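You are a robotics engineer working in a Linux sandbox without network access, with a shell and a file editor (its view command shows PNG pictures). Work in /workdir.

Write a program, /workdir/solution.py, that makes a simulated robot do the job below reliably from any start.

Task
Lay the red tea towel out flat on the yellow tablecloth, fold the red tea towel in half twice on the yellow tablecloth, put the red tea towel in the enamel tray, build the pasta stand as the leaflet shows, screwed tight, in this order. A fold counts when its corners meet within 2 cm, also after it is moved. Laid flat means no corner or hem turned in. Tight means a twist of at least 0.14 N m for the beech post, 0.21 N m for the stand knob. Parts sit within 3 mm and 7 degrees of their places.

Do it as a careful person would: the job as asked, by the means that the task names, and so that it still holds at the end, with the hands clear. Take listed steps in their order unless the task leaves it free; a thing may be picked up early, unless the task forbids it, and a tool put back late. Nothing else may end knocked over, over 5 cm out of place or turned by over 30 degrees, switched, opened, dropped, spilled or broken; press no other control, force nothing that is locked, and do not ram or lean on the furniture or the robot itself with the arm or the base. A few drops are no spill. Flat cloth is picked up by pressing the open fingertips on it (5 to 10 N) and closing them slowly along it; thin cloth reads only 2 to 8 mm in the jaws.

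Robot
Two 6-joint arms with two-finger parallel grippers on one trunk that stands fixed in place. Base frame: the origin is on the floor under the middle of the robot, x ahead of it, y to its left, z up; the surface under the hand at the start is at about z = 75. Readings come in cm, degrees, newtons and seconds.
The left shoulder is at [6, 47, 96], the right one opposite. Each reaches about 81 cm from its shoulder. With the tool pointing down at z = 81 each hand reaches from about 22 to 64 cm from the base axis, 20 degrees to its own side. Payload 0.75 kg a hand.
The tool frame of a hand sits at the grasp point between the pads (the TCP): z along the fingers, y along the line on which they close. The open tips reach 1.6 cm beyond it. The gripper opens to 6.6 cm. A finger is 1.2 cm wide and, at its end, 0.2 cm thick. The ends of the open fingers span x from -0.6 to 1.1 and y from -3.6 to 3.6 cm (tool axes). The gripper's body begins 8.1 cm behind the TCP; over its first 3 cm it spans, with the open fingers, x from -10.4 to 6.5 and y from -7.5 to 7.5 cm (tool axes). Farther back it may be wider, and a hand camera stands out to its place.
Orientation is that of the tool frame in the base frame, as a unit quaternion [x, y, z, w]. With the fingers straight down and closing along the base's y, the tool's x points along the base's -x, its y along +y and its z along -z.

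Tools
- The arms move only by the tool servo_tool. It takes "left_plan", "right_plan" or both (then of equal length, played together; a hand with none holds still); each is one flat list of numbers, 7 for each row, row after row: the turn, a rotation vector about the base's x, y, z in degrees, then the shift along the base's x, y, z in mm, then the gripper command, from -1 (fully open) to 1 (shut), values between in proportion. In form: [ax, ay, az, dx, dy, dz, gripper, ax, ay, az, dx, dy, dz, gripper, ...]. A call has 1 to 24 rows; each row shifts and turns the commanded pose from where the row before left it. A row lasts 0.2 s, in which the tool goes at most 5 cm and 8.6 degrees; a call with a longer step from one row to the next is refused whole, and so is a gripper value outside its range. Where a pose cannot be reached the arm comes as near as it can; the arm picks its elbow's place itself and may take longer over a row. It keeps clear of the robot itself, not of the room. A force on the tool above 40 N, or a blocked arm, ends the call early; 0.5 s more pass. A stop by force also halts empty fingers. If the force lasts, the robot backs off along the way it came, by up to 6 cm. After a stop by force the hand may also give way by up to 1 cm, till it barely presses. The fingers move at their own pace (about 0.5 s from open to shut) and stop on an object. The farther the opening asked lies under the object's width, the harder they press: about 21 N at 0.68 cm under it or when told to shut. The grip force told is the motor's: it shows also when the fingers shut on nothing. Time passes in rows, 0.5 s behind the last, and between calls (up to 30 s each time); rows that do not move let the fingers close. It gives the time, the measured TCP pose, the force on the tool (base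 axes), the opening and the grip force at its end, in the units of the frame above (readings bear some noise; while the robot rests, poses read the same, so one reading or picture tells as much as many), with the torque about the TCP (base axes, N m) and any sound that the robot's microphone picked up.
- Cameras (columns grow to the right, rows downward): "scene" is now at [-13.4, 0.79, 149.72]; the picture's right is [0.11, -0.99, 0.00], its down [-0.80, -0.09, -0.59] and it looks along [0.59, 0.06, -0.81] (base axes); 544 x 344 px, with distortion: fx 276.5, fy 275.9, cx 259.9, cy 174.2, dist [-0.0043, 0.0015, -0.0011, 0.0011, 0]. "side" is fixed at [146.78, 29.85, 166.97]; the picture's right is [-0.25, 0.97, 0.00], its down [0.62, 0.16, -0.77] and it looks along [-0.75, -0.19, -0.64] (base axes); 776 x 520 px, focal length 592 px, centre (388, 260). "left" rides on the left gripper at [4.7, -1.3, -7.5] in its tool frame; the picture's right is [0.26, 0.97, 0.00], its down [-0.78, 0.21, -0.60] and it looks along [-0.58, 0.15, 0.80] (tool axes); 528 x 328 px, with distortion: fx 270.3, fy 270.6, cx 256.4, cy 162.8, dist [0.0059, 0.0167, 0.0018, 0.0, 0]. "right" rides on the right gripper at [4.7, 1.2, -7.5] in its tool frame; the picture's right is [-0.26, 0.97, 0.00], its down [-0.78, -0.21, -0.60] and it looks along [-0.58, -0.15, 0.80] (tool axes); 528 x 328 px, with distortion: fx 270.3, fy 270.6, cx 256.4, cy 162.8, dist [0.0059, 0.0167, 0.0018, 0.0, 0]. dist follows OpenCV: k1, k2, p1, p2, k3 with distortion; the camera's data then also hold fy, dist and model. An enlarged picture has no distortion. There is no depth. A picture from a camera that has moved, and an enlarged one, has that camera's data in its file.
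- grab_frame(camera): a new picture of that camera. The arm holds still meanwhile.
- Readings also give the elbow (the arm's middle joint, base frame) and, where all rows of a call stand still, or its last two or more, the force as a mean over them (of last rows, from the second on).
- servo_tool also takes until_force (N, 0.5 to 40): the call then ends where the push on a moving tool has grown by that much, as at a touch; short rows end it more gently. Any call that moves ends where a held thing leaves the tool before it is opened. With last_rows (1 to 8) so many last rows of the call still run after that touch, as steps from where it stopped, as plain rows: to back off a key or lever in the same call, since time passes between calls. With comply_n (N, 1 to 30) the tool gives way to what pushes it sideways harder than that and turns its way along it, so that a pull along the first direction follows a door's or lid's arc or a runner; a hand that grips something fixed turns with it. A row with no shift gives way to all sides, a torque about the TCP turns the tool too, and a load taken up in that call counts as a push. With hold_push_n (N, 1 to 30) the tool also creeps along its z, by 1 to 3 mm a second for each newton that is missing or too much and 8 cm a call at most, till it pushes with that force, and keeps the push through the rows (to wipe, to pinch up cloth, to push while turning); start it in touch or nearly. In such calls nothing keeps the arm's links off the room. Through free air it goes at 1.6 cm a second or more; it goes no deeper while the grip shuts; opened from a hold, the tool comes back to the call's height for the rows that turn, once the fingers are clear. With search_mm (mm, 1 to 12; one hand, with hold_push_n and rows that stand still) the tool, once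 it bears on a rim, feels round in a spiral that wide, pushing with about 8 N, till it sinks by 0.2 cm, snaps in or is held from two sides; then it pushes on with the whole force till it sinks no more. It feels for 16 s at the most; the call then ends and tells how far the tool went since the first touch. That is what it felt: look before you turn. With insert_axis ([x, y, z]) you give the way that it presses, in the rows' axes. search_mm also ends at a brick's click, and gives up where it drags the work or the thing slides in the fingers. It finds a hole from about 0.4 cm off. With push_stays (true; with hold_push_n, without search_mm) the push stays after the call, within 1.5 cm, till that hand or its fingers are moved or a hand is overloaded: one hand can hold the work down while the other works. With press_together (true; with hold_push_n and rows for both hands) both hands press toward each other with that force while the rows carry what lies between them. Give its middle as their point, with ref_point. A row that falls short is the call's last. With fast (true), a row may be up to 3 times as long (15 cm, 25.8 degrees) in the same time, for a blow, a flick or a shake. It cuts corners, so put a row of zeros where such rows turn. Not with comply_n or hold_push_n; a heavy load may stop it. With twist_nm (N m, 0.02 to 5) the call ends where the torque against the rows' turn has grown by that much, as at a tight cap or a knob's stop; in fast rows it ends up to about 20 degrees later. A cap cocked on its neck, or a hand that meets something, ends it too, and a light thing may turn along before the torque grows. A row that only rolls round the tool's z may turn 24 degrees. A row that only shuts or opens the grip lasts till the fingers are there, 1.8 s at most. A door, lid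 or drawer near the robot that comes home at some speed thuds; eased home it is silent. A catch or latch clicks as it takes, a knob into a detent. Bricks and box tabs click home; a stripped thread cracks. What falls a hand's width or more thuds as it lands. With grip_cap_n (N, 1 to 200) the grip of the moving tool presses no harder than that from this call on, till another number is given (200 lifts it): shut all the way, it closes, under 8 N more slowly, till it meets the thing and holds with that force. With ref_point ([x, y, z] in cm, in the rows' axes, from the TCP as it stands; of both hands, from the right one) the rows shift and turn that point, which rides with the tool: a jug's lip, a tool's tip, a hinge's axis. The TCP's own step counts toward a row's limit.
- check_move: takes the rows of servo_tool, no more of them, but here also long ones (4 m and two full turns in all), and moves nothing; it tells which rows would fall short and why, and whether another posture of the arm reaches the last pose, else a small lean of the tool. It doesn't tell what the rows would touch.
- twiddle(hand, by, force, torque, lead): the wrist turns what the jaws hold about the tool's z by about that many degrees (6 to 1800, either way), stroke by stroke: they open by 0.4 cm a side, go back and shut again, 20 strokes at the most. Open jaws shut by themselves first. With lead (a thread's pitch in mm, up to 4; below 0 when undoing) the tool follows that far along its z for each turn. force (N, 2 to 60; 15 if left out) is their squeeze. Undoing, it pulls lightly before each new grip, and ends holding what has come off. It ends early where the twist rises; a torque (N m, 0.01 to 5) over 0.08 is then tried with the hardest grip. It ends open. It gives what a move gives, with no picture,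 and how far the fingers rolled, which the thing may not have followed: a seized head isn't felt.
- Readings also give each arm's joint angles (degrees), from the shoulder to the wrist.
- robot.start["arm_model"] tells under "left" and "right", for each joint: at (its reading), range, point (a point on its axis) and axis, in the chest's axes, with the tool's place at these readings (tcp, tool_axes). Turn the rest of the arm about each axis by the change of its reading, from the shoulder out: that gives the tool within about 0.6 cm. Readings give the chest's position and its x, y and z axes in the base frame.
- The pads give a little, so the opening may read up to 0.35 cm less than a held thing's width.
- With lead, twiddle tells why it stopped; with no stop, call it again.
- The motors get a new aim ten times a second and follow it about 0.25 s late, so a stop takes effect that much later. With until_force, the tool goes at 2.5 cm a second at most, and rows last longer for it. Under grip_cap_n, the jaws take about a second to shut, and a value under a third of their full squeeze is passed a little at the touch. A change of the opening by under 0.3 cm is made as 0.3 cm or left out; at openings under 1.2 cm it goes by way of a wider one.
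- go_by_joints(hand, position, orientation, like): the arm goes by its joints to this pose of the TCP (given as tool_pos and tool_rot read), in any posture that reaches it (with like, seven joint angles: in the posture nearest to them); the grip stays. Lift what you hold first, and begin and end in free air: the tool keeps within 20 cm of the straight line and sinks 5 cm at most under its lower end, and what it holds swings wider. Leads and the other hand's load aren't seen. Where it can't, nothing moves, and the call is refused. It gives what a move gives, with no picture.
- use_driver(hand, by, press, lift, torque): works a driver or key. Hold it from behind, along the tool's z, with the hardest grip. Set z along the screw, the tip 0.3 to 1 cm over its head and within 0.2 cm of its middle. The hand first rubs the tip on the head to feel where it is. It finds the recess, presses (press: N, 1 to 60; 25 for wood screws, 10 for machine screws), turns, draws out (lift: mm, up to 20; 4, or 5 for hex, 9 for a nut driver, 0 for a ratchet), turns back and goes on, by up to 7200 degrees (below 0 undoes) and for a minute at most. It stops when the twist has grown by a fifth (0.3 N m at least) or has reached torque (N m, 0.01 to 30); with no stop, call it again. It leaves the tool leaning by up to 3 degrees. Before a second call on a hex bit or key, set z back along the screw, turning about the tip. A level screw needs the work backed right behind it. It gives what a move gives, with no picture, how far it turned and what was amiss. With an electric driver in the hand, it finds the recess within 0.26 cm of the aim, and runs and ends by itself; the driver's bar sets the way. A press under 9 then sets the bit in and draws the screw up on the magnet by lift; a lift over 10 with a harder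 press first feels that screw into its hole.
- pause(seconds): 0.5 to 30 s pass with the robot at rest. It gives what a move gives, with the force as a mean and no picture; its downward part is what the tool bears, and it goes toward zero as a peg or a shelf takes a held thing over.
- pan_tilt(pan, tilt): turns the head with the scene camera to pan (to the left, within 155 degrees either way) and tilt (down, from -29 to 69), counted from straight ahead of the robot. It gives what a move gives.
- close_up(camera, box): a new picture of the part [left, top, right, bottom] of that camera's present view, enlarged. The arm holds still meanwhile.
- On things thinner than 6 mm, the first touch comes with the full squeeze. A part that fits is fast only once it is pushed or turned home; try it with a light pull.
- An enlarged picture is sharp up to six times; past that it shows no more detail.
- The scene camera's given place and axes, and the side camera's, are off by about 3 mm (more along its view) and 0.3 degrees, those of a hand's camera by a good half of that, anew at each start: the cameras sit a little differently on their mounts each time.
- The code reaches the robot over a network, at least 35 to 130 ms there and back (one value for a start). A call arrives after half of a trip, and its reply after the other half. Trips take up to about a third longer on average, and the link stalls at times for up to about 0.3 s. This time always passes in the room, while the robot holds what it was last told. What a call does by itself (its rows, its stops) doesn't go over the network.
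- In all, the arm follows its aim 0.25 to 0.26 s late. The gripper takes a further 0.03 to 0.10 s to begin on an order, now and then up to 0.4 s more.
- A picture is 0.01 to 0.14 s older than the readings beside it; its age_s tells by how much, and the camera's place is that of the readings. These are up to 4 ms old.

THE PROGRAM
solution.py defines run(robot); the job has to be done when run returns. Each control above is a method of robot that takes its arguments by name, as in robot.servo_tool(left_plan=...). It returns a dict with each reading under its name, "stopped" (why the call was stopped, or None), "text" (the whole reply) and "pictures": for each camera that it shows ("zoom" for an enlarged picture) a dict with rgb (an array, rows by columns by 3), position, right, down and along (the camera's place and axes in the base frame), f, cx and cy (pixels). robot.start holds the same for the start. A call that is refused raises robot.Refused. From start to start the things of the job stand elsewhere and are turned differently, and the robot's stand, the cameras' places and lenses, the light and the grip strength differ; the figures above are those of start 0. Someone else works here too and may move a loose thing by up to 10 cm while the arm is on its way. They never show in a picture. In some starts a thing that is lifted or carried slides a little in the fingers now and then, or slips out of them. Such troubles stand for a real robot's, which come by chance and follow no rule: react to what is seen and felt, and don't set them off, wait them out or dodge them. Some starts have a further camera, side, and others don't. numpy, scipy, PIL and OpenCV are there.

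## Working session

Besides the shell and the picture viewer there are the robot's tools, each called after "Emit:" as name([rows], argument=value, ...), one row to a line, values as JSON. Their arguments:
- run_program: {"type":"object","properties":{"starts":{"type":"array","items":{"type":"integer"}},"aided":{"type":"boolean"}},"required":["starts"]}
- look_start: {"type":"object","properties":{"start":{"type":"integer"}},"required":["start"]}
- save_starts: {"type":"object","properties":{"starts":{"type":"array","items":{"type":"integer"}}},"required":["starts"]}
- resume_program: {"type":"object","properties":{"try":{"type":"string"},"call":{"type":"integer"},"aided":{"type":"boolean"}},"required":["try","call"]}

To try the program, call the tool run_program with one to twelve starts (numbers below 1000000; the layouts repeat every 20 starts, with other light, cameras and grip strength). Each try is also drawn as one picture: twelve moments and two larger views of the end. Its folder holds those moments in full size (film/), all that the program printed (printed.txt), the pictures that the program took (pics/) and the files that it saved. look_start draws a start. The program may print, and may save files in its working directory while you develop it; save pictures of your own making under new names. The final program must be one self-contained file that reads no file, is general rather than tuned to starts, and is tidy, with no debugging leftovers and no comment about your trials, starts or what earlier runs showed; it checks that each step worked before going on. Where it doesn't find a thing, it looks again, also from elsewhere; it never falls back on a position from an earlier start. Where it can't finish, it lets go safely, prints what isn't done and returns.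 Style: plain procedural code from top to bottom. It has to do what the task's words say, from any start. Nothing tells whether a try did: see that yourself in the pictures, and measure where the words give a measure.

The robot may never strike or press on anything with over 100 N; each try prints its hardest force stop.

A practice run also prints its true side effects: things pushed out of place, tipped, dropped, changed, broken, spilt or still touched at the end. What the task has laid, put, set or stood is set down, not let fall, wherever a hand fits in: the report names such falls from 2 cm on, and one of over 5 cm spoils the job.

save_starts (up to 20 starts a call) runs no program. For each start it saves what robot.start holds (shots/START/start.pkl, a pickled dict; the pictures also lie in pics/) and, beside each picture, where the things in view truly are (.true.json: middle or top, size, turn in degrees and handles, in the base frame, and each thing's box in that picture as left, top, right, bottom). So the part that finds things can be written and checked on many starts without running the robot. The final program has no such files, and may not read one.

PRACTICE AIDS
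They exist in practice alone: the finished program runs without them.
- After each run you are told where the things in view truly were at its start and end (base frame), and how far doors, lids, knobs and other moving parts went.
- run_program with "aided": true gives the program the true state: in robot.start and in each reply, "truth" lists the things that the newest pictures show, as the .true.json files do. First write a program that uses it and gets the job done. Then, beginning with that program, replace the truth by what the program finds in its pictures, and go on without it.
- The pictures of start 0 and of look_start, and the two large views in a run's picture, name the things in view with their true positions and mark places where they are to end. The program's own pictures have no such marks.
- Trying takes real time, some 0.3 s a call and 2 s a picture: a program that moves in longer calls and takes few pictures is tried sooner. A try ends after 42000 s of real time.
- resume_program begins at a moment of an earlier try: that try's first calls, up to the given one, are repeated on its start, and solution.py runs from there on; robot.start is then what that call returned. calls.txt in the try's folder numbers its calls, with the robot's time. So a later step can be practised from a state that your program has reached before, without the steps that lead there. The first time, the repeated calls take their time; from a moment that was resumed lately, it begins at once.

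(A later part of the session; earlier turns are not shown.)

Emit:
run_program(starts=[180,181,182,183,184,185,186,188,189,192,193,197], aided=true)

```text
start 180: the program ran to its end; ended at 1015 s after 556 calls; force stops 0; side effects: none; picture: runs/153_start180/film.png
truly, at the start (base frame, cm): red tea towel middle [46.5, 27.3, 76.0], its own corners [[29.7, 34.5, 75.1], [28.4, 21.3, 75.1], [63.8, 21.8, 75.1], [61.5, 36.3, 75.1]], 51% lying open; yellow tablecloth top [58.6, 16.1, 75.0], turned -90.0 degrees; towel tray top [39.6, 48.6, 75.4], turned -75.0 degrees; marble foot middle [50.1, 3.1, 77.6], turned -90.0 degrees; walnut hub middle [34.6, 5.1, 77.0], turned -90.0 degrees; brass washer middle [49.1, -12.9, 76.9], turned -90.0 degrees; drying rod middle [36.1, -2.4, 77.1], turned -90.0 degrees; drying rod middle [36.1, -6.2, 77.1], turned -90.0 degrees; drying rod middle [36.1, -10.0, 77.1], turned -90.0 degrees; drying rod middle [36.1, -13.8, 77.1], turned -90.0 degrees; drying rod middle [36.1, -17.6, 77.1], turned -90.0 degrees; drying rod middle [36.1, -21.4, 77.1], turned -90.0 degrees; drying rod middle [36.1, -25.3, 77.1], turned -90.0 degrees; drying rod middle [36.1, -29.0, 77.1], turned -90.0 degrees; beech post middle [55.6, -17.8, 77.7], turned 0.0 degrees; stand knob middle [49.1, -20.9, 77.4], turned -90.0 degrees
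truly, at the end (base frame, cm): red tea towel middle [40.4, 27.7, 75.7], its own corners [[21.2, 18.5, 74.8], [46.4, 10.6, 76.0], [39.9, 35.2, 76.8], [37.2, 39.4, 79.0]], 58% lying open; yellow tablecloth top [58.6, 16.1, 75.0], turned -90.0 degrees; towel tray top [40.3, 48.9, 75.4], turned -74.0 degrees; marble foot middle [58.1, 20.1, 76.7], turned -73.0 degrees; walnut hub middle [35.3, 5.0, 77.0], turned -91.0 degrees; brass washer middle [48.9, -13.0, 76.9], turned -90.0 degrees; drying rod middle [35.8, -2.4, 77.1], turned -90.0 degrees; drying rod middle [35.9, -6.3, 77.1], turned -90.0 degrees; drying rod middle [35.9, -10.1, 77.1], turned -90.0 degrees; drying rod middle [35.9, -13.9, 77.1], turned -90.0 degrees; drying rod middle [35.9, -17.7, 77.1], turned -90.0 degrees; drying rod middle [35.9, -21.5, 77.1], turned -90.0 degrees; drying rod middle [35.9, -25.3, 77.1], turned -90.0 degrees; drying rod middle [35.9, -29.1, 77.1], turned -90.0 degrees; beech post middle [39.2, 9.8, 78.3], turned -84.0 degrees; stand knob middle [48.9, -21.0, 77.4], turned -90.0 degrees
Trying again: a hand did not get hold of the towel.
Trying again: an arm was stopped on its way.
Trying again: a hand did not get hold of the towel.
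Trying again: a hand did not get hold of the towel.
Trying again: an arm was stopped on its way.
Trying again: a hand did not get hold of the towel.
Trying again: the left arm does not reach [58.0, 20.0, 99.0].
Trying again: the left arm does not reach [58.0, 20.0, 99.0].
Trying again: the left arm does not reach [58.0, 20.0, 99.0].
Gave up building the pasta stand, because the left arm does not reach [58.0, 20.0, 99.0].
Not done: building the pasta stand.

start 181: the program ran to its end; ended at 2480 s after 1619 calls; force stops 0; side effects: none; picture: runs/153_start181/film.png
truly, at the start (base frame, cm): red tea towel middle [44.4, 25.1, 75.9], its own corners [[26.8, 29.2, 75.1], [27.8, 15.8, 75.1], [62.3, 22.8, 75.1], [57.6, 36.5, 75.1]], 52% lying open; yellow tablecloth top [58.6, 16.1, 75.0], turned -90.0 degrees; towel tray top [38.9, 52.2, 75.4], turned -88.0 degrees; marble foot middle [50.1, 3.1, 77.6], turned -90.0 degrees; walnut hub middle [34.6, 5.1, 77.0], turned -90.0 degrees; brass washer middle [49.1, -12.9, 76.9], turned -90.0 degrees; drying rod middle [36.1, -2.4, 77.1], turned -90.0 degrees; drying rod middle [36.1, -6.2, 77.1], turned -90.0 degrees; drying rod middle [36.1, -10.0, 77.1], turned -90.0 degrees; drying rod middle [36.1, -13.8, 77.1], turned -90.0 degrees; drying rod middle [36.1, -17.6, 77.1], turned -90.0 degrees; drying rod middle [36.1, -21.4, 77.1], turned -90.0 degrees; drying rod middle [36.1, -25.2, 77.1], turned -90.0 degrees; drying rod middle [36.1, -29.0, 77.1], turned -90.0 degrees; beech post middle [55.6, -17.8, 77.7], turned 0.0 degrees; stand knob middle [49.1, -20.9, 77.4], turned -90.0 degrees
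truly, at the end (base frame, cm): red tea towel middle [28.9, 20.7, 76.7], its own corners [[34.3, 23.1, 77.9], [23.0, 22.7, 76.8], [23.7, 24.1, 77.3], [39.0, 28.7, 75.6]], 22% lying open; yellow tablecloth top [58.6, 16.1, 75.0], turned -90.0 degrees; towel tray top [38.8, 52.1, 75.4], turned -89.0 degrees; marble foot middle [48.3, 19.5, 76.7], turned -4.0 degrees; walnut hub middle [48.3, 19.5, 98.3], turned 27.0 degrees; brass washer middle [48.3, 19.5, 99.6], turned 61.0 degrees; drying rod middle [51.6, 33.9, 75.5], turned -88.0 degrees; drying rod middle [53.5, 11.6, 76.4], turned 90.0 degrees; drying rod middle [48.8, 12.0, 75.5], turned 91.0 degrees; drying rod middle [36.1, -13.6, 77.1], turned -90.0 degrees; drying rod middle [36.1, -17.4, 77.1], turned -90.0 degrees; drying rod middle [36.1, -21.2, 77.1], turned -90.0 degrees; drying rod middle [36.1, -25.0, 77.1], turned -90.0 degrees; drying rod middle [36.1, -28.8, 77.1], turned -90.0 degrees; beech post middle [48.3, 19.5, 89.1], turned -166.0 degrees; stand knob middle [48.3, 19.5, 102.0], turned 14.0 degrees
Trying again: the left arm does not reach [49.0, 67.0, 79.0].
Trying again: the towel is not folded evenly.
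Trying again: the hub is not where it was.
Trying again: a rod does not go into the hub.
Trying again: the stand does not turn.
Trying again: the stand does not turn.
Trying again: the stand does not turn.
Trying again: the stand does not turn.
Trying again: the stand does not turn.
Gave up building the pasta stand, because the stand does not turn.
Not done: building the pasta stand.

start 182: the program ran to its end; ended at 1216 s after 645 calls; force stops 0; side effects: none; picture: runs/153_start182/film.png
truly, at the start (base frame, cm): red tea towel middle [39.4, 23.3, 76.2], its own corners [[22.1, 29.7, 75.1], [22.0, 16.5, 75.1], [56.8, 18.7, 75.1], [54.0, 33.0, 75.1]], 48% lying open; yellow tablecloth top [58.6, 16.1, 75.0], turned -90.0 degrees; towel tray top [41.1, 51.1, 75.4], turned -90.0 degrees; marble foot middle [50.1, 3.1, 77.6], turned -90.0 degrees; walnut hub middle [34.6, 5.1, 77.0], turned -90.0 degrees; brass washer middle [49.1, -12.9, 76.9], turned -90.0 degrees; drying rod middle [36.1, -2.4, 77.1], turned -90.0 degrees; drying rod middle [36.1, -6.2, 77.1], turned -90.0 degrees; drying rod middle [36.1, -10.0, 77.1], turned -90.0 degrees; drying rod middle [36.1, -13.8, 77.1], turned -90.0 degrees; drying rod middle [36.1, -17.6, 77.1], turned -90.0 degrees; drying rod middle [36.1, -21.4, 77.1], turned -90.0 degrees; drying rod middle [36.1, -25.2, 77.1], turned -90.0 degrees; drying rod middle [36.1, -29.0, 77.1], turned -90.0 degrees; beech post middle [55.6, -17.8, 77.7], turned 0.0 degrees; stand knob middle [49.1, -20.9, 77.4], turned -90.0 degrees
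truly, at the end (base frame, cm): red tea towel middle [44.8, 32.4, 75.7], its own corners [[63.9, 28.8, 77.2], [59.7, 40.1, 75.1], [27.3, 40.4, 75.1], [31.4, 18.7, 76.3]], 64% lying open; yellow tablecloth top [58.6, 16.1, 75.0], turned -90.0 degrees; towel tray top [40.9, 50.8, 75.4], turned -91.0 degrees; marble foot middle [51.0, 26.3, 76.8], turned -74.0 degrees; walnut hub middle [35.2, 8.0, 77.0], turned -89.0 degrees; brass washer middle [50.0, -9.8, 76.9], turned -89.0 degrees; drying rod middle [36.9, 0.9, 77.1], turned -89.0 degrees; drying rod middle [37.0, -2.9, 77.1], turned -89.0 degrees; drying rod middle [37.1, -6.6, 77.1], turned -89.0 degrees; drying rod middle [37.1, -10.5, 77.1], turned -89.0 degrees; drying rod middle [37.2, -14.3, 77.1], turned -89.0 degrees; drying rod middle [37.3, -18.1, 77.1], turned -89.0 degrees; drying rod middle [37.4, -21.9, 77.1], turned -89.0 degrees; drying rod middle [37.4, -25.7, 77.1], turned -89.0 degrees; beech post middle [56.7, -14.4, 77.7], turned 1.0 degrees; stand knob middle [50.2, -17.6, 77.4], turned -89.0 degrees
Trying again: the towel slipped from a hand.
Trying again: a hand did not get hold of the towel.
Trying again: a hand did not get hold of the towel.
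Trying again: a hand did not get hold of the towel.
Trying again: the towel does not lie flat.
Trying again: a hand did not get hold of the towel.
Trying again: the left arm does not reach [66.0, 6.0, 83.0].
Trying again: an arm was stopped on its way.
Gave up building the pasta stand, because an arm was stopped on its way.
Not done: building the pasta stand.

start 183: the program ran to its end; ended at 1210 s after 678 calls; force stops 0; side effects: none; picture: runs/153_start183/film.png
truly, at the start (base frame, cm): red tea towel middle [46.3, 26.5, 75.9], its own corners [[29.9, 33.9, 75.1], [28.1, 20.8, 75.1], [63.4, 20.1, 75.1], [61.7, 34.9, 75.1]], 51% lying open; yellow tablecloth top [58.6, 16.1, 75.0], turned -90.0 degrees; towel tray top [41.3, 52.3, 75.4], turned -93.0 degrees; marble foot middle [50.1, 3.1, 77.6], turned -90.0 degrees; walnut hub middle [34.6, 5.1, 77.0], turned -90.0 degrees; brass washer middle [49.1, -12.9, 76.9], turned -90.0 degrees; drying rod middle [36.1, -2.4, 77.1], turned -90.0 degrees; drying rod middle [36.1, -6.2, 77.1], turned -90.0 degrees; drying rod middle [36.1, -10.0, 77.1], turned -90.0 degrees; drying rod middle [36.1, -13.8, 77.1], turned -90.0 degrees; drying rod middle [36.1, -17.6, 77.1], turned -90.0 degrees; drying rod middle [36.1, -21.4, 77.1], turned -90.0 degrees; drying rod middle [36.1, -25.2, 77.1], turned -90.0 degrees; drying rod middle [36.1, -29.0, 77.1], turned -90.0 degrees; beech post middle [55.6, -17.8, 77.7], turned 0.0 degrees; stand knob middle [49.1, -20.9, 77.4], turned -90.0 degrees
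truly, at the end (base frame, cm): red tea towel middle [43.3, 33.0, 75.8], its own corners [[63.3, 28.7, 75.2], [59.4, 38.7, 75.1], [25.7, 41.9, 75.1], [26.9, 21.3, 76.3]], 62% lying open; yellow tablecloth top [58.6, 16.1, 75.0], turned -90.0 degrees; towel tray top [41.9, 51.4, 75.4], turned -93.0 degrees; marble foot middle [51.8, 25.7, 77.4], turned -73.0 degrees; walnut hub middle [40.6, 16.3, 77.0], turned -84.0 degrees; brass washer middle [51.3, -2.3, 76.1], turned -86.0 degrees; drying rod middle [37.9, 9.1, 77.1], turned -85.0 degrees; drying rod middle [38.3, 5.4, 77.1], turned -85.0 degrees; drying rod middle [38.6, 1.6, 77.1], turned -85.0 degrees; drying rod middle [38.9, -2.2, 77.1], turned -85.0 degrees; drying rod middle [39.2, -6.0, 77.1], turned -85.0 degrees; drying rod middle [39.5, -9.8, 77.1], turned -85.0 degrees; drying rod middle [39.9, -13.6, 77.1], turned -85.0 degrees; drying rod middle [40.2, -17.4, 77.1], turned -85.0 degrees; beech post middle [58.7, -5.1, 77.7], turned 5.0 degrees; stand knob middle [52.4, -8.5, 77.4], turned -85.0 degrees
Trying again: a hand did not get hold of the towel.
Trying again: the towel does not lie flat.
Trying again: the towel does not lie flat.
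Trying again: the towel does not lie flat.
Trying again: the towel does not lie flat.
Trying again: the towel does not lie flat.
Trying again: the tray did not come along.
Trying again: the left arm does not reach [65.0, -2.0, 83.0].
Trying again: an arm was stopped on its way.
Gave up building the pasta stand, because an arm was stopped on its way.
Not done: building the pasta stand.

start 184: the program ran to its end; ended at 2071 s after 1393 calls; force stops 0; side effects: none; picture: runs/153_start184/film.png
truly, at the start (base frame, cm): red tea towel middle [41.8, 24.1, 75.9], its own corners [[25.4, 31.3, 75.1], [23.8, 18.0, 75.1], [59.0, 18.5, 75.1], [56.8, 32.9, 75.1]], 52% lying open; yellow tablecloth top [58.6, 16.1, 75.0], turned -90.0 degrees; towel tray top [40.9, 46.1, 75.4], turned -87.0 degrees; marble foot middle [50.1, 3.1, 77.6], turned -90.0 degrees; walnut hub middle [34.6, 5.1, 77.0], turned -90.0 degrees; brass washer middle [49.1, -12.9, 76.9], turned -90.0 degrees; drying rod middle [36.1, -2.4, 77.1], turned -90.0 degrees; drying rod middle [36.1, -6.2, 77.1], turned -90.0 degrees; drying rod middle [36.1, -10.0, 77.1], turned -90.0 degrees; drying rod middle [36.1, -13.8, 77.1], turned -90.0 degrees; drying rod middle [36.1, -17.6, 77.1], turned -90.0 degrees; drying rod middle [36.1, -21.4, 77.1], turned -90.0 degrees; drying rod middle [36.1, -25.2, 77.1], turned -90.0 degrees; drying rod middle [36.1, -29.0, 77.1], turned -90.0 degrees; beech post middle [55.6, -17.8, 77.7], turned 0.0 degrees; stand knob middle [49.1, -20.9, 77.4], turned -90.0 degrees
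truly, at the end (base frame, cm): red tea towel middle [39.8, 49.9, 76.1], its own corners [[49.7, 55.0, 77.2], [44.7, 54.6, 75.6], [49.4, 55.4, 75.5], [48.9, 56.0, 78.6]], 27% lying open; yellow tablecloth top [58.6, 16.1, 75.0], turned -90.0 degrees; towel tray top [40.7, 46.2, 75.4], turned -87.0 degrees; marble foot middle [42.2, 20.1, 76.7], turned 108.0 degrees; walnut hub middle [42.2, 20.0, 98.3], turned 152.0 degrees; brass washer middle [42.2, 20.0, 99.6], turned -176.0 degrees; drying rod middle [39.7, 28.2, 98.1], turned -163.0 degrees; drying rod middle [50.3, 22.7, 98.1], turned 109.0 degrees; drying rod middle [44.5, 11.8, 98.1], turned 16.0 degrees; drying rod middle [33.9, 17.5, 98.1], turned -73.0 degrees; drying rod middle [34.5, 24.1, 98.1], turned -117.0 degrees; drying rod middle [46.0, 27.7, 98.1], turned 154.0 degrees; drying rod middle [49.7, 15.9, 98.1], turned 61.0 degrees; drying rod middle [38.1, 12.5, 98.1], turned -28.0 degrees; beech post middle [42.2, 20.1, 89.1], turned -33.0 degrees; stand knob middle [42.2, 20.1, 101.4], turned 72.0 degrees
Trying again: the towel does not lie flat.
Trying again: the towel does not lie flat.
Trying again: the towel does not lie flat.
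Trying again: the towel does not lie flat.
Trying again: a hand did not get hold of the towel.
Trying again: the towel does not lie flat.
Trying again: the towel does not lie flat.
Trying again: the towel does not lie flat.
Trying again: a hand did not get hold of the towel.
Trying again: the towel does not lie flat.
Trying again: the foot has slipped.
Trying again: a rod does not go into the hub.
The folded towel is in the tray and the pasta stand is built.

start 185: the program ran to its end; ended at 1456 s after 744 calls; force stops 1, the hardest at 40 N; side effects: none; picture: runs/153_start185/film.png
truly, at the start (base frame, cm): red tea towel middle [47.1, 25.1, 76.2], its own corners [[30.8, 33.2, 75.1], [29.1, 20.2, 75.1], [63.6, 18.9, 75.1], [62.8, 33.1, 75.1]], 48% lying open; yellow tablecloth top [58.6, 16.1, 75.0], turned -90.0 degrees; towel tray top [40.5, 48.4, 75.4], turned -86.0 degrees; marble foot middle [50.1, 3.1, 77.6], turned -90.0 degrees; walnut hub middle [34.6, 5.1, 77.0], turned -90.0 degrees; brass washer middle [49.1, -12.9, 76.9], turned -90.0 degrees; drying rod middle [36.1, -2.4, 77.1], turned -90.0 degrees; drying rod middle [36.1, -6.2, 77.1], turned -90.0 degrees; drying rod middle [36.1, -10.0, 77.1], turned -90.0 degrees; drying rod middle [36.1, -13.8, 77.1], turned -90.0 degrees; drying rod middle [36.1, -17.6, 77.1], turned -90.0 degrees; drying rod middle [36.1, -21.4, 77.1], turned -90.0 degrees; drying rod middle [36.1, -25.2, 77.1], turned -90.0 degrees; drying rod middle [36.1, -29.0, 77.1], turned -90.0 degrees; beech post middle [55.6, -17.8, 77.7], turned 0.0 degrees; stand knob middle [49.1, -20.9, 77.4], turned -90.0 degrees
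truly, at the end (base frame, cm): red tea towel middle [35.0, 24.1, 75.3], its own corners [[20.2, 13.7, 68.6], [22.2, 27.6, 75.2], [53.2, 32.8, 75.7], [47.8, 13.9, 75.1]], 62% lying open; yellow tablecloth top [58.6, 16.1, 75.0], turned -90.0 degrees; towel tray top [40.2, 48.4, 75.4], turned -86.0 degrees; marble foot middle [62.4, 18.9, 76.7], turned -73.0 degrees; walnut hub middle [37.7, 5.7, 77.0], turned -94.0 degrees; brass washer middle [50.9, -13.3, 76.9], turned -94.0 degrees; drying rod middle [38.7, -1.8, 77.1], turned -94.0 degrees; drying rod middle [38.4, -5.6, 77.1], turned -94.0 degrees; drying rod middle [38.2, -9.3, 77.1], turned -94.0 degrees; drying rod middle [38.0, -13.2, 77.1], turned -94.0 degrees; drying rod middle [37.8, -16.9, 77.1], turned -94.0 degrees; drying rod middle [37.5, -20.7, 77.1], turned -94.0 degrees; drying rod middle [37.2, -24.5, 77.1], turned -94.0 degrees; drying rod middle [37.1, -28.3, 77.1], turned -94.0 degrees; beech post middle [30.3, 16.6, 76.2], turned 146.0 degrees; stand knob middle [50.5, -21.2, 77.4], turned -94.0 degrees
Trying again: the towel does not lie flat.
Trying again: a hand did not get hold of the towel.
Trying again: an arm was stopped on its way.
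Trying again: a hand did not get hold of the towel.
Trying again: the towel does not lie flat.
Trying again: a hand did not get hold of the towel.
Trying again: no corner of the towel came free.
Trying again: the foot is not where it was.
Trying again: the post is not where it was.
Trying again: the left arm does not reach [63.0, 19.0, 99.0].
Trying again: the left arm does not reach [63.0, 19.0, 99.0].
Gave up building the pasta stand, because the left arm does not reach [63.0, 19.0, 99.0].
Not done: building the pasta stand.

start 186: the program ran to its end; ended at 1461 s after 718 calls; force stops 2, the hardest at 53 N; side effects: none; picture: runs/153_start186/film.png
truly, at the start (base frame, cm): red tea towel middle [46.7, 21.2, 75.9], its own corners [[29.3, 26.4, 75.1], [29.5, 12.9, 75.1], [64.4, 17.7, 75.1], [60.4, 31.8, 75.1]], 51% lying open; yellow tablecloth top [58.6, 11.1, 75.0], turned -90.0 degrees; towel tray top [41.5, 43.1, 75.4], turned -89.0 degrees; marble foot middle [50.1, -1.9, 77.6], turned -90.0 degrees; walnut hub middle [34.6, 0.1, 77.0], turned -90.0 degrees; brass washer middle [49.1, -17.9, 76.9], turned -90.0 degrees; drying rod middle [36.1, -7.4, 77.1], turned -90.0 degrees; drying rod middle [36.1, -11.2, 77.1], turned -90.0 degrees; drying rod middle [36.1, -15.0, 77.1], turned -90.0 degrees; drying rod middle [36.1, -18.8, 77.1], turned -90.0 degrees; drying rod middle [36.1, -22.6, 77.1], turned -90.0 degrees; drying rod middle [36.1, -26.4, 77.1], turned -90.0 degrees; drying rod middle [36.1, -30.2, 77.1], turned -90.0 degrees; drying rod middle [36.1, -34.0, 77.1], turned -90.0 degrees; beech post middle [55.6, -22.8, 77.7], turned 0.0 degrees; stand knob middle [49.1, -25.9, 77.4], turned -90.0 degrees
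truly, at the end (base frame, cm): red tea towel middle [38.9, 22.3, 75.9], its own corners [[24.8, 34.4, 75.3], [40.0, 33.9, 77.8], [30.4, 14.5, 75.1], [41.3, 5.8, 76.5]], 44% lying open; yellow tablecloth top [58.6, 11.1, 75.0], turned -90.0 degrees; towel tray top [41.5, 42.8, 75.4], turned -89.0 degrees; marble foot middle [56.4, 19.0, 76.7], turned -75.0 degrees; walnut hub middle [34.4, 0.1, 77.0], turned -90.0 degrees; brass washer middle [49.2, -17.5, 76.9], turned -90.0 degrees; drying rod middle [36.3, -6.9, 77.1], turned -90.0 degrees; drying rod middle [36.3, -10.7, 77.1], turned -90.0 degrees; drying rod middle [36.3, -14.5, 77.1], turned -90.0 degrees; drying rod middle [36.3, -18.3, 77.1], turned -90.0 degrees; drying rod middle [36.3, -22.1, 77.1], turned -90.0 degrees; drying rod middle [36.3, -25.9, 77.1], turned -90.0 degrees; drying rod middle [36.3, -29.7, 77.1], turned -90.0 degrees; drying rod middle [36.3, -33.5, 77.1], turned -90.0 degrees; beech post middle [26.2, 16.1, 76.1], turned -42.0 degrees; stand knob middle [49.3, -25.4, 77.4], turned -90.0 degrees
Trying again: the towel does not lie flat.
Trying again: an arm was stopped on its way.
Trying again: a hand did not get hold of the towel.
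Trying again: an arm was stopped on its way.
Trying again: a hand did not get hold of the towel.
Trying again: a hand did not get hold of the towel.
Trying again: the towel slipped from a hand.
Trying again: the left arm does not reach [56.0, 19.0, 99.0].
Trying again: the left arm does not reach [56.0, 19.0, 99.0].
Trying again: the left arm does not reach [56.0, 19.0, 99.0].
Gave up building the pasta stand, because the left arm does not reach [56.0, 19.0, 99.0].
Not done: building the pasta stand.

start 188: the program ran to its end; ended at 1530 s after 840 calls; force stops 0; side effects: none; picture: runs/153_start188/film.png
truly, at the start (base frame, cm): red tea towel middle [41.6, 25.3, 75.9], its own corners [[24.1, 30.5, 75.1], [24.5, 17.0, 75.1], [59.3, 22.1, 75.1], [55.5, 35.9, 75.1]], 52% lying open; yellow tablecloth top [58.6, 16.1, 75.0], turned -90.0 degrees; towel tray top [39.6, 52.8, 75.4], turned -81.0 degrees; marble foot middle [50.1, 3.1, 77.6], turned -90.0 degrees; walnut hub middle [34.6, 5.1, 77.0], turned -90.0 degrees; brass washer middle [49.1, -12.9, 76.9], turned -90.0 degrees; drying rod middle [36.1, -2.4, 77.1], turned -90.0 degrees; drying rod middle [36.1, -6.2, 77.1], turned -90.0 degrees; drying rod middle [36.1, -10.0, 77.1], turned -90.0 degrees; drying rod middle [36.1, -13.8, 77.1], turned -90.0 degrees; drying rod middle [36.1, -17.6, 77.1], turned -90.0 degrees; drying rod middle [36.1, -21.4, 77.1], turned -90.0 degrees; drying rod middle [36.1, -25.2, 77.1], turned -90.0 degrees; drying rod middle [36.1, -29.0, 77.1], turned -90.0 degrees; beech post middle [55.6, -17.8, 77.7], turned 0.0 degrees; stand knob middle [49.1, -20.9, 77.4], turned -90.0 degrees
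truly, at the end (base frame, cm): red tea towel middle [40.2, 22.3, 75.3], its own corners [[55.5, 30.1, 75.1], [28.6, 31.3, 76.0], [27.6, 32.0, 77.0], [54.5, 28.5, 76.7]], 51% lying open; yellow tablecloth top [58.6, 16.1, 75.0], turned -90.0 degrees; towel tray top [39.2, 52.4, 75.4], turned -82.0 degrees; marble foot middle [62.3, 19.8, 76.7], turned -73.0 degrees; walnut hub middle [34.8, 3.9, 77.0], turned -89.0 degrees; brass washer middle [49.2, -12.8, 76.9], turned -90.0 degrees; drying rod middle [36.1, -2.2, 77.1], turned -90.0 degrees; drying rod middle [36.2, -6.0, 77.1], turned -90.0 degrees; drying rod middle [36.2, -9.8, 77.1], turned -90.0 degrees; drying rod middle [36.2, -13.6, 77.1], turned -90.0 degrees; drying rod middle [36.2, -17.4, 77.1], turned -90.0 degrees; drying rod middle [36.2, -21.2, 77.1], turned -90.0 degrees; drying rod middle [36.1, -25.0, 77.1], turned -90.0 degrees; drying rod middle [36.1, -28.8, 77.1], turned -90.0 degrees; beech post middle [42.1, 8.0, 77.4], turned 156.0 degrees; stand knob middle [49.2, -20.7, 77.4], turned -90.0 degrees
Trying again: a hand did not get hold of the towel.
Trying again: the towel does not lie flat.
Trying again: the towel does not lie flat.
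Trying again: the towel does not lie flat.
Trying again: the left arm does not reach [62.0, 20.0, 99.0].
Trying again: the left arm does not reach [62.0, 20.0, 99.0].
Trying again: the left arm does not reach [62.0, 20.0, 99.0].
Gave up building the pasta stand, because the left arm does not reach [62.0, 20.0, 99.0].
Not done: building the pasta stand.

start 189: the program ran to its end; ended at 2111 s after 1331 calls; force stops 0; side effects: none; picture: runs/153_start189/film.png
truly, at the start (base frame, cm): red tea towel middle [40.1, 26.7, 76.1], its own corners [[22.6, 31.7, 75.1], [23.0, 18.9, 75.1], [57.8, 23.0, 75.1], [54.2, 37.1, 75.1]], 49% lying open; yellow tablecloth top [58.6, 16.1, 75.0], turned -90.0 degrees; towel tray top [38.7, 49.9, 75.4], turned -98.0 degrees; marble foot middle [50.1, 3.1, 77.6], turned -90.0 degrees; walnut hub middle [34.6, 5.1, 77.0], turned -90.0 degrees; brass washer middle [49.1, -12.9, 76.9], turned -90.0 degrees; drying rod middle [36.1, -2.4, 77.1], turned -90.0 degrees; drying rod middle [36.1, -6.2, 77.1], turned -90.0 degrees; drying rod middle [36.1, -10.0, 77.1], turned -90.0 degrees; drying rod middle [36.1, -13.8, 77.1], turned -90.0 degrees; drying rod middle [36.1, -17.6, 77.1], turned -90.0 degrees; drying rod middle [36.1, -21.4, 77.1], turned -90.0 degrees; drying rod middle [36.1, -25.2, 77.1], turned -90.0 degrees; drying rod middle [36.1, -29.0, 77.1], turned -90.0 degrees; beech post middle [55.6, -17.8, 77.7], turned 0.0 degrees; stand knob middle [49.1, -20.9, 77.4], turned -90.0 degrees
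truly, at the end (base frame, cm): red tea towel middle [54.0, 30.9, 76.6], its own corners [[38.1, 28.8, 77.0], [49.1, 24.1, 75.1], [50.8, 27.7, 77.4], [58.6, 29.7, 76.4]], 24% lying open; yellow tablecloth top [58.6, 16.1, 75.0], turned -90.0 degrees; towel tray top [38.2, 49.8, 75.4], turned -98.0 degrees; marble foot middle [41.1, 19.3, 76.7], turned 119.0 degrees; walnut hub middle [41.0, 19.3, 98.3], turned 154.0 degrees; brass washer middle [41.0, 19.3, 99.6], turned -175.0 degrees; drying rod middle [38.3, 27.4, 98.1], turned -161.0 degrees; drying rod middle [49.1, 22.3, 98.1], turned 111.0 degrees; drying rod middle [43.7, 11.2, 98.1], turned 19.0 degrees; drying rod middle [32.9, 16.6, 98.1], turned -71.0 degrees; drying rod middle [33.4, 23.2, 98.1], turned -117.0 degrees; drying rod middle [44.7, 27.0, 98.1], turned 155.0 degrees; drying rod middle [48.7, 15.5, 98.1], turned 64.0 degrees; drying rod middle [37.4, 11.6, 98.1], turned -25.0 degrees; beech post middle [41.1, 19.3, 89.1], turned -32.0 degrees; stand knob middle [41.1, 19.3, 101.3], turned 66.0 degrees
Trying again: the towel does not lie flat.
Trying again: the towel's corners do not stand out over the table's side.
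Trying again: a hand did not get hold of the towel.
Trying again: an arm was stopped on its way.
Trying again: a hand did not get hold of the towel.
Trying again: an arm was stopped on its way.
Trying again: a hand did not get hold of the towel.
Trying again: an arm was stopped on its way.
Trying again: an arm was stopped on its way.
Trying again: a rod does not go into the hub.
Trying again: a rod does not go into the hub.
The folded towel is in the tray and the pasta stand is built.

start 192: the program ran to its end; ended at 1262 s after 709 calls; force stops 0; side effects: none; picture: runs/153_start192/film.png
truly, at the start (base frame, cm): red tea towel middle [41.4, 25.3, 75.9], its own corners [[23.9, 29.8, 75.1], [24.5, 16.4, 75.1], [59.3, 22.5, 75.1], [54.8, 36.4, 75.1]], 51% lying open; yellow tablecloth top [58.6, 16.1, 75.0], turned -90.0 degrees; towel tray top [39.7, 45.4, 75.4], turned -90.0 degrees; marble foot middle [50.1, 3.1, 77.6], turned -90.0 degrees; walnut hub middle [34.6, 5.1, 77.0], turned -90.0 degrees; brass washer middle [49.1, -12.9, 76.9], turned -90.0 degrees; drying rod middle [36.1, -2.4, 77.1], turned -90.0 degrees; drying rod middle [36.1, -6.2, 77.1], turned -90.0 degrees; drying rod middle [36.1, -10.0, 77.1], turned -90.0 degrees; drying rod middle [36.1, -13.8, 77.1], turned -90.0 degrees; drying rod middle [36.1, -17.6, 77.1], turned -90.0 degrees; drying rod middle [36.1, -21.4, 77.1], turned -90.0 degrees; drying rod middle [36.1, -25.2, 77.1], turned -90.0 degrees; drying rod middle [36.1, -29.0, 77.1], turned -90.0 degrees; beech post middle [55.6, -17.8, 77.7], turned 0.0 degrees; stand knob middle [49.1, -20.9, 77.4], turned -90.0 degrees
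truly, at the end (base frame, cm): red tea towel middle [34.2, 26.5, 75.5], its own corners [[23.8, 14.6, 75.1], [31.9, 37.2, 75.2], [25.7, 31.6, 75.5], [24.7, 13.7, 76.0]], 47% lying open; yellow tablecloth top [58.6, 16.1, 75.0], turned -90.0 degrees; towel tray top [39.8, 45.2, 75.5], turned -89.0 degrees; marble foot middle [52.0, 19.9, 76.7], turned -83.0 degrees; walnut hub middle [52.0, 20.0, 98.3], turned -50.0 degrees; brass washer middle [34.7, 4.9, 76.1], turned -67.0 degrees; drying rod middle [36.1, -2.0, 77.1], turned -90.0 degrees; drying rod middle [36.2, -5.8, 77.1], turned -90.0 degrees; drying rod middle [36.2, -9.6, 77.1], turned -90.0 degrees; drying rod middle [36.2, -13.4, 77.1], turned -90.0 degrees; drying rod middle [36.2, -17.2, 77.1], turned -90.0 degrees; drying rod middle [36.2, -21.0, 77.1], turned -90.0 degrees; drying rod middle [36.2, -24.8, 77.1], turned -90.0 degrees; drying rod middle [36.3, -28.6, 77.1], turned -90.0 degrees; beech post middle [52.0, 19.9, 89.1], turned 130.0 degrees; stand knob middle [49.2, -20.4, 77.4], turned -90.0 degrees
Trying again: the towel does not lie evenly.
Trying again: the towel does not lie evenly.
Trying again: the left arm does not reach [52.0, 20.0, 104.0].
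Trying again: the left arm does not reach [52.0, 20.0, 104.0].
Trying again: the left arm does not reach [52.0, 20.0, 104.0].
Gave up building the pasta stand, because the left arm does not reach [52.0, 20.0, 104.0].
Not done: building the pasta stand.

start 193: the program ran to its end; ended at 1887 s after 1183 calls; force stops 0; side effects: none; picture: runs/153_start193/film.png
truly, at the start (base frame, cm): red tea towel middle [41.7, 27.0, 76.1], its own corners [[24.7, 33.5, 75.1], [24.1, 20.6, 75.1], [59.2, 22.1, 75.1], [56.5, 36.4, 75.1]], 49% lying open; yellow tablecloth top [58.6, 16.1, 75.0], turned -90.0 degrees; towel tray top [40.6, 49.4, 75.4], turned -82.0 degrees; marble foot middle [50.1, 3.1, 77.6], turned -90.0 degrees; walnut hub middle [34.6, 5.1, 77.0], turned -90.0 degrees; brass washer middle [49.1, -12.9, 76.9], turned -90.0 degrees; drying rod middle [36.1, -2.4, 77.1], turned -90.0 degrees; drying rod middle [36.1, -6.2, 77.1], turned -90.0 degrees; drying rod middle [36.1, -10.0, 77.1], turned -90.0 degrees; drying rod middle [36.1, -13.8, 77.1], turned -90.0 degrees; drying rod middle [36.1, -17.6, 77.1], turned -90.0 degrees; drying rod middle [36.1, -21.4, 77.1], turned -90.0 degrees; drying rod middle [36.1, -25.2, 77.1], turned -90.0 degrees; drying rod middle [36.1, -29.0, 77.1], turned -90.0 degrees; beech post middle [55.6, -17.8, 77.7], turned 0.0 degrees; stand knob middle [49.1, -20.9, 77.4], turned -90.0 degrees
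truly, at the end (base frame, cm): red tea towel middle [38.1, 28.5, 75.7], its own corners [[57.8, 23.6, 76.8], [40.5, 32.2, 75.1], [24.6, 23.5, 75.1], [35.6, 25.1, 75.1]], 33% lying open; yellow tablecloth top [58.6, 16.1, 75.0], turned -90.0 degrees; towel tray top [40.1, 49.4, 75.4], turned -82.0 degrees; marble foot middle [29.9, 29.8, 77.1], turned -95.0 degrees; walnut hub middle [29.3, 31.2, 98.7], turned -5.0 degrees; brass washer middle [51.1, -12.9, 76.9], turned -94.0 degrees; drying rod middle [38.8, -1.5, 77.1], turned -94.0 degrees; drying rod middle [38.6, -5.3, 77.1], turned -94.0 degrees; drying rod middle [38.3, -9.1, 77.1], turned -94.0 degrees; drying rod middle [38.0, -12.8, 77.1], turned -94.0 degrees; drying rod middle [37.7, -16.6, 77.1], turned -94.0 degrees; drying rod middle [37.5, -20.4, 77.1], turned -94.0 degrees; drying rod middle [37.2, -24.2, 77.1], turned -94.0 degrees; drying rod middle [37.0, -28.0, 77.1], turned -94.0 degrees; beech post middle [29.6, 30.6, 89.5], turned 109.0 degrees; stand knob middle [50.5, -20.8, 77.4], turned -94.0 degrees
Trying again: the tray did not come along.
Trying again: the tray did not come along.
Trying again: the towel does not lie flat.
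Trying again: a hand did not get hold of the towel.
Trying again: the towel does not lie flat.
Trying again: a hand did not get hold of the towel.
Trying again: a hand did not get hold of the towel.
Trying again: the towel has been moved.
Trying again: the foot is not where it was.
Trying again: the hub is not where it was.
Trying again: the hub does not go on.
Trying again: the hub does not go on.
Gave up building the pasta stand, because the hub does not go on.
Not done: building the pasta stand.

start 197: the program ran to its end; ended at 1660 s after 878 calls; force stops 0; side effects: none; picture: runs/153_start197/film.png
truly, at the start (base frame, cm): red tea towel middle [39.3, 22.4, 76.1], its own corners [[22.5, 29.3, 75.1], [21.6, 16.4, 75.1], [56.5, 17.0, 75.1], [54.3, 31.4, 75.1]], 48% lying open; yellow tablecloth top [58.6, 11.1, 75.0], turned -90.0 degrees; towel tray top [41.0, 42.7, 75.4], turned -98.0 degrees; marble foot middle [50.1, -1.9, 77.6], turned -90.0 degrees; walnut hub middle [34.6, 0.1, 77.0], turned -90.0 degrees; brass washer middle [49.1, -17.9, 76.9], turned -90.0 degrees; drying rod middle [36.1, -7.4, 77.1], turned -90.0 degrees; drying rod middle [36.1, -11.2, 77.1], turned -90.0 degrees; drying rod middle [36.1, -15.0, 77.1], turned -90.0 degrees; drying rod middle [36.1, -18.8, 77.1], turned -90.0 degrees; drying rod middle [36.1, -22.6, 77.1], turned -90.0 degrees; drying rod middle [36.1, -26.4, 77.1], turned -90.0 degrees; drying rod middle [36.1, -30.2, 77.1], turned -90.0 degrees; drying rod middle [36.1, -34.0, 77.1], turned -90.0 degrees; beech post middle [55.6, -22.8, 77.7], turned 0.0 degrees; stand knob middle [49.1, -25.9, 77.4], turned -90.0 degrees
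truly, at the end (base frame, cm): red tea towel middle [45.4, 23.0, 75.4], its own corners [[52.0, 34.3, 75.1], [29.7, 23.0, 75.1], [29.1, 26.7, 75.1], [53.6, 28.3, 78.2]], 49% lying open; yellow tablecloth top [58.6, 11.1, 75.0], turned -90.0 degrees; towel tray top [40.5, 42.5, 75.4], turned -98.0 degrees; marble foot middle [64.1, 13.1, 76.7], turned -76.0 degrees; walnut hub middle [38.5, 2.0, 77.0], turned -95.0 degrees; brass washer middle [51.4, -17.3, 76.9], turned -95.0 degrees; drying rod middle [39.5, -5.3, 77.1], turned -95.0 degrees; drying rod middle [39.2, -9.1, 77.1], turned -95.0 degrees; drying rod middle [38.8, -12.9, 77.1], turned -95.0 degrees; drying rod middle [38.5, -16.7, 77.1], turned -95.0 degrees; drying rod middle [38.1, -20.4, 77.1], turned -95.0 degrees; drying rod middle [37.8, -24.2, 77.1], turned -95.0 degrees; drying rod middle [37.4, -28.0, 77.1], turned -95.0 degrees; drying rod middle [37.1, -31.8, 77.1], turned -95.0 degrees; beech post middle [36.9, 7.7, 77.0], turned -43.0 degrees; stand knob middle [50.7, -25.1, 77.4], turned -95.0 degrees
Trying again: the towel slipped from a hand.
Trying again: no corner of the towel came free.
Trying again: the towel does not lie flat.
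Trying again: the foot is not where it was.
Trying again: the post is not where it was.
Trying again: the left arm does not reach [64.0, 13.0, 99.0].
Trying again: the left arm does not reach [64.0, 13.0, 99.0].
Gave up building the pasta stand, because the left arm does not reach [64.0, 13.0, 99.0].
Not done: building the pasta stand.
```

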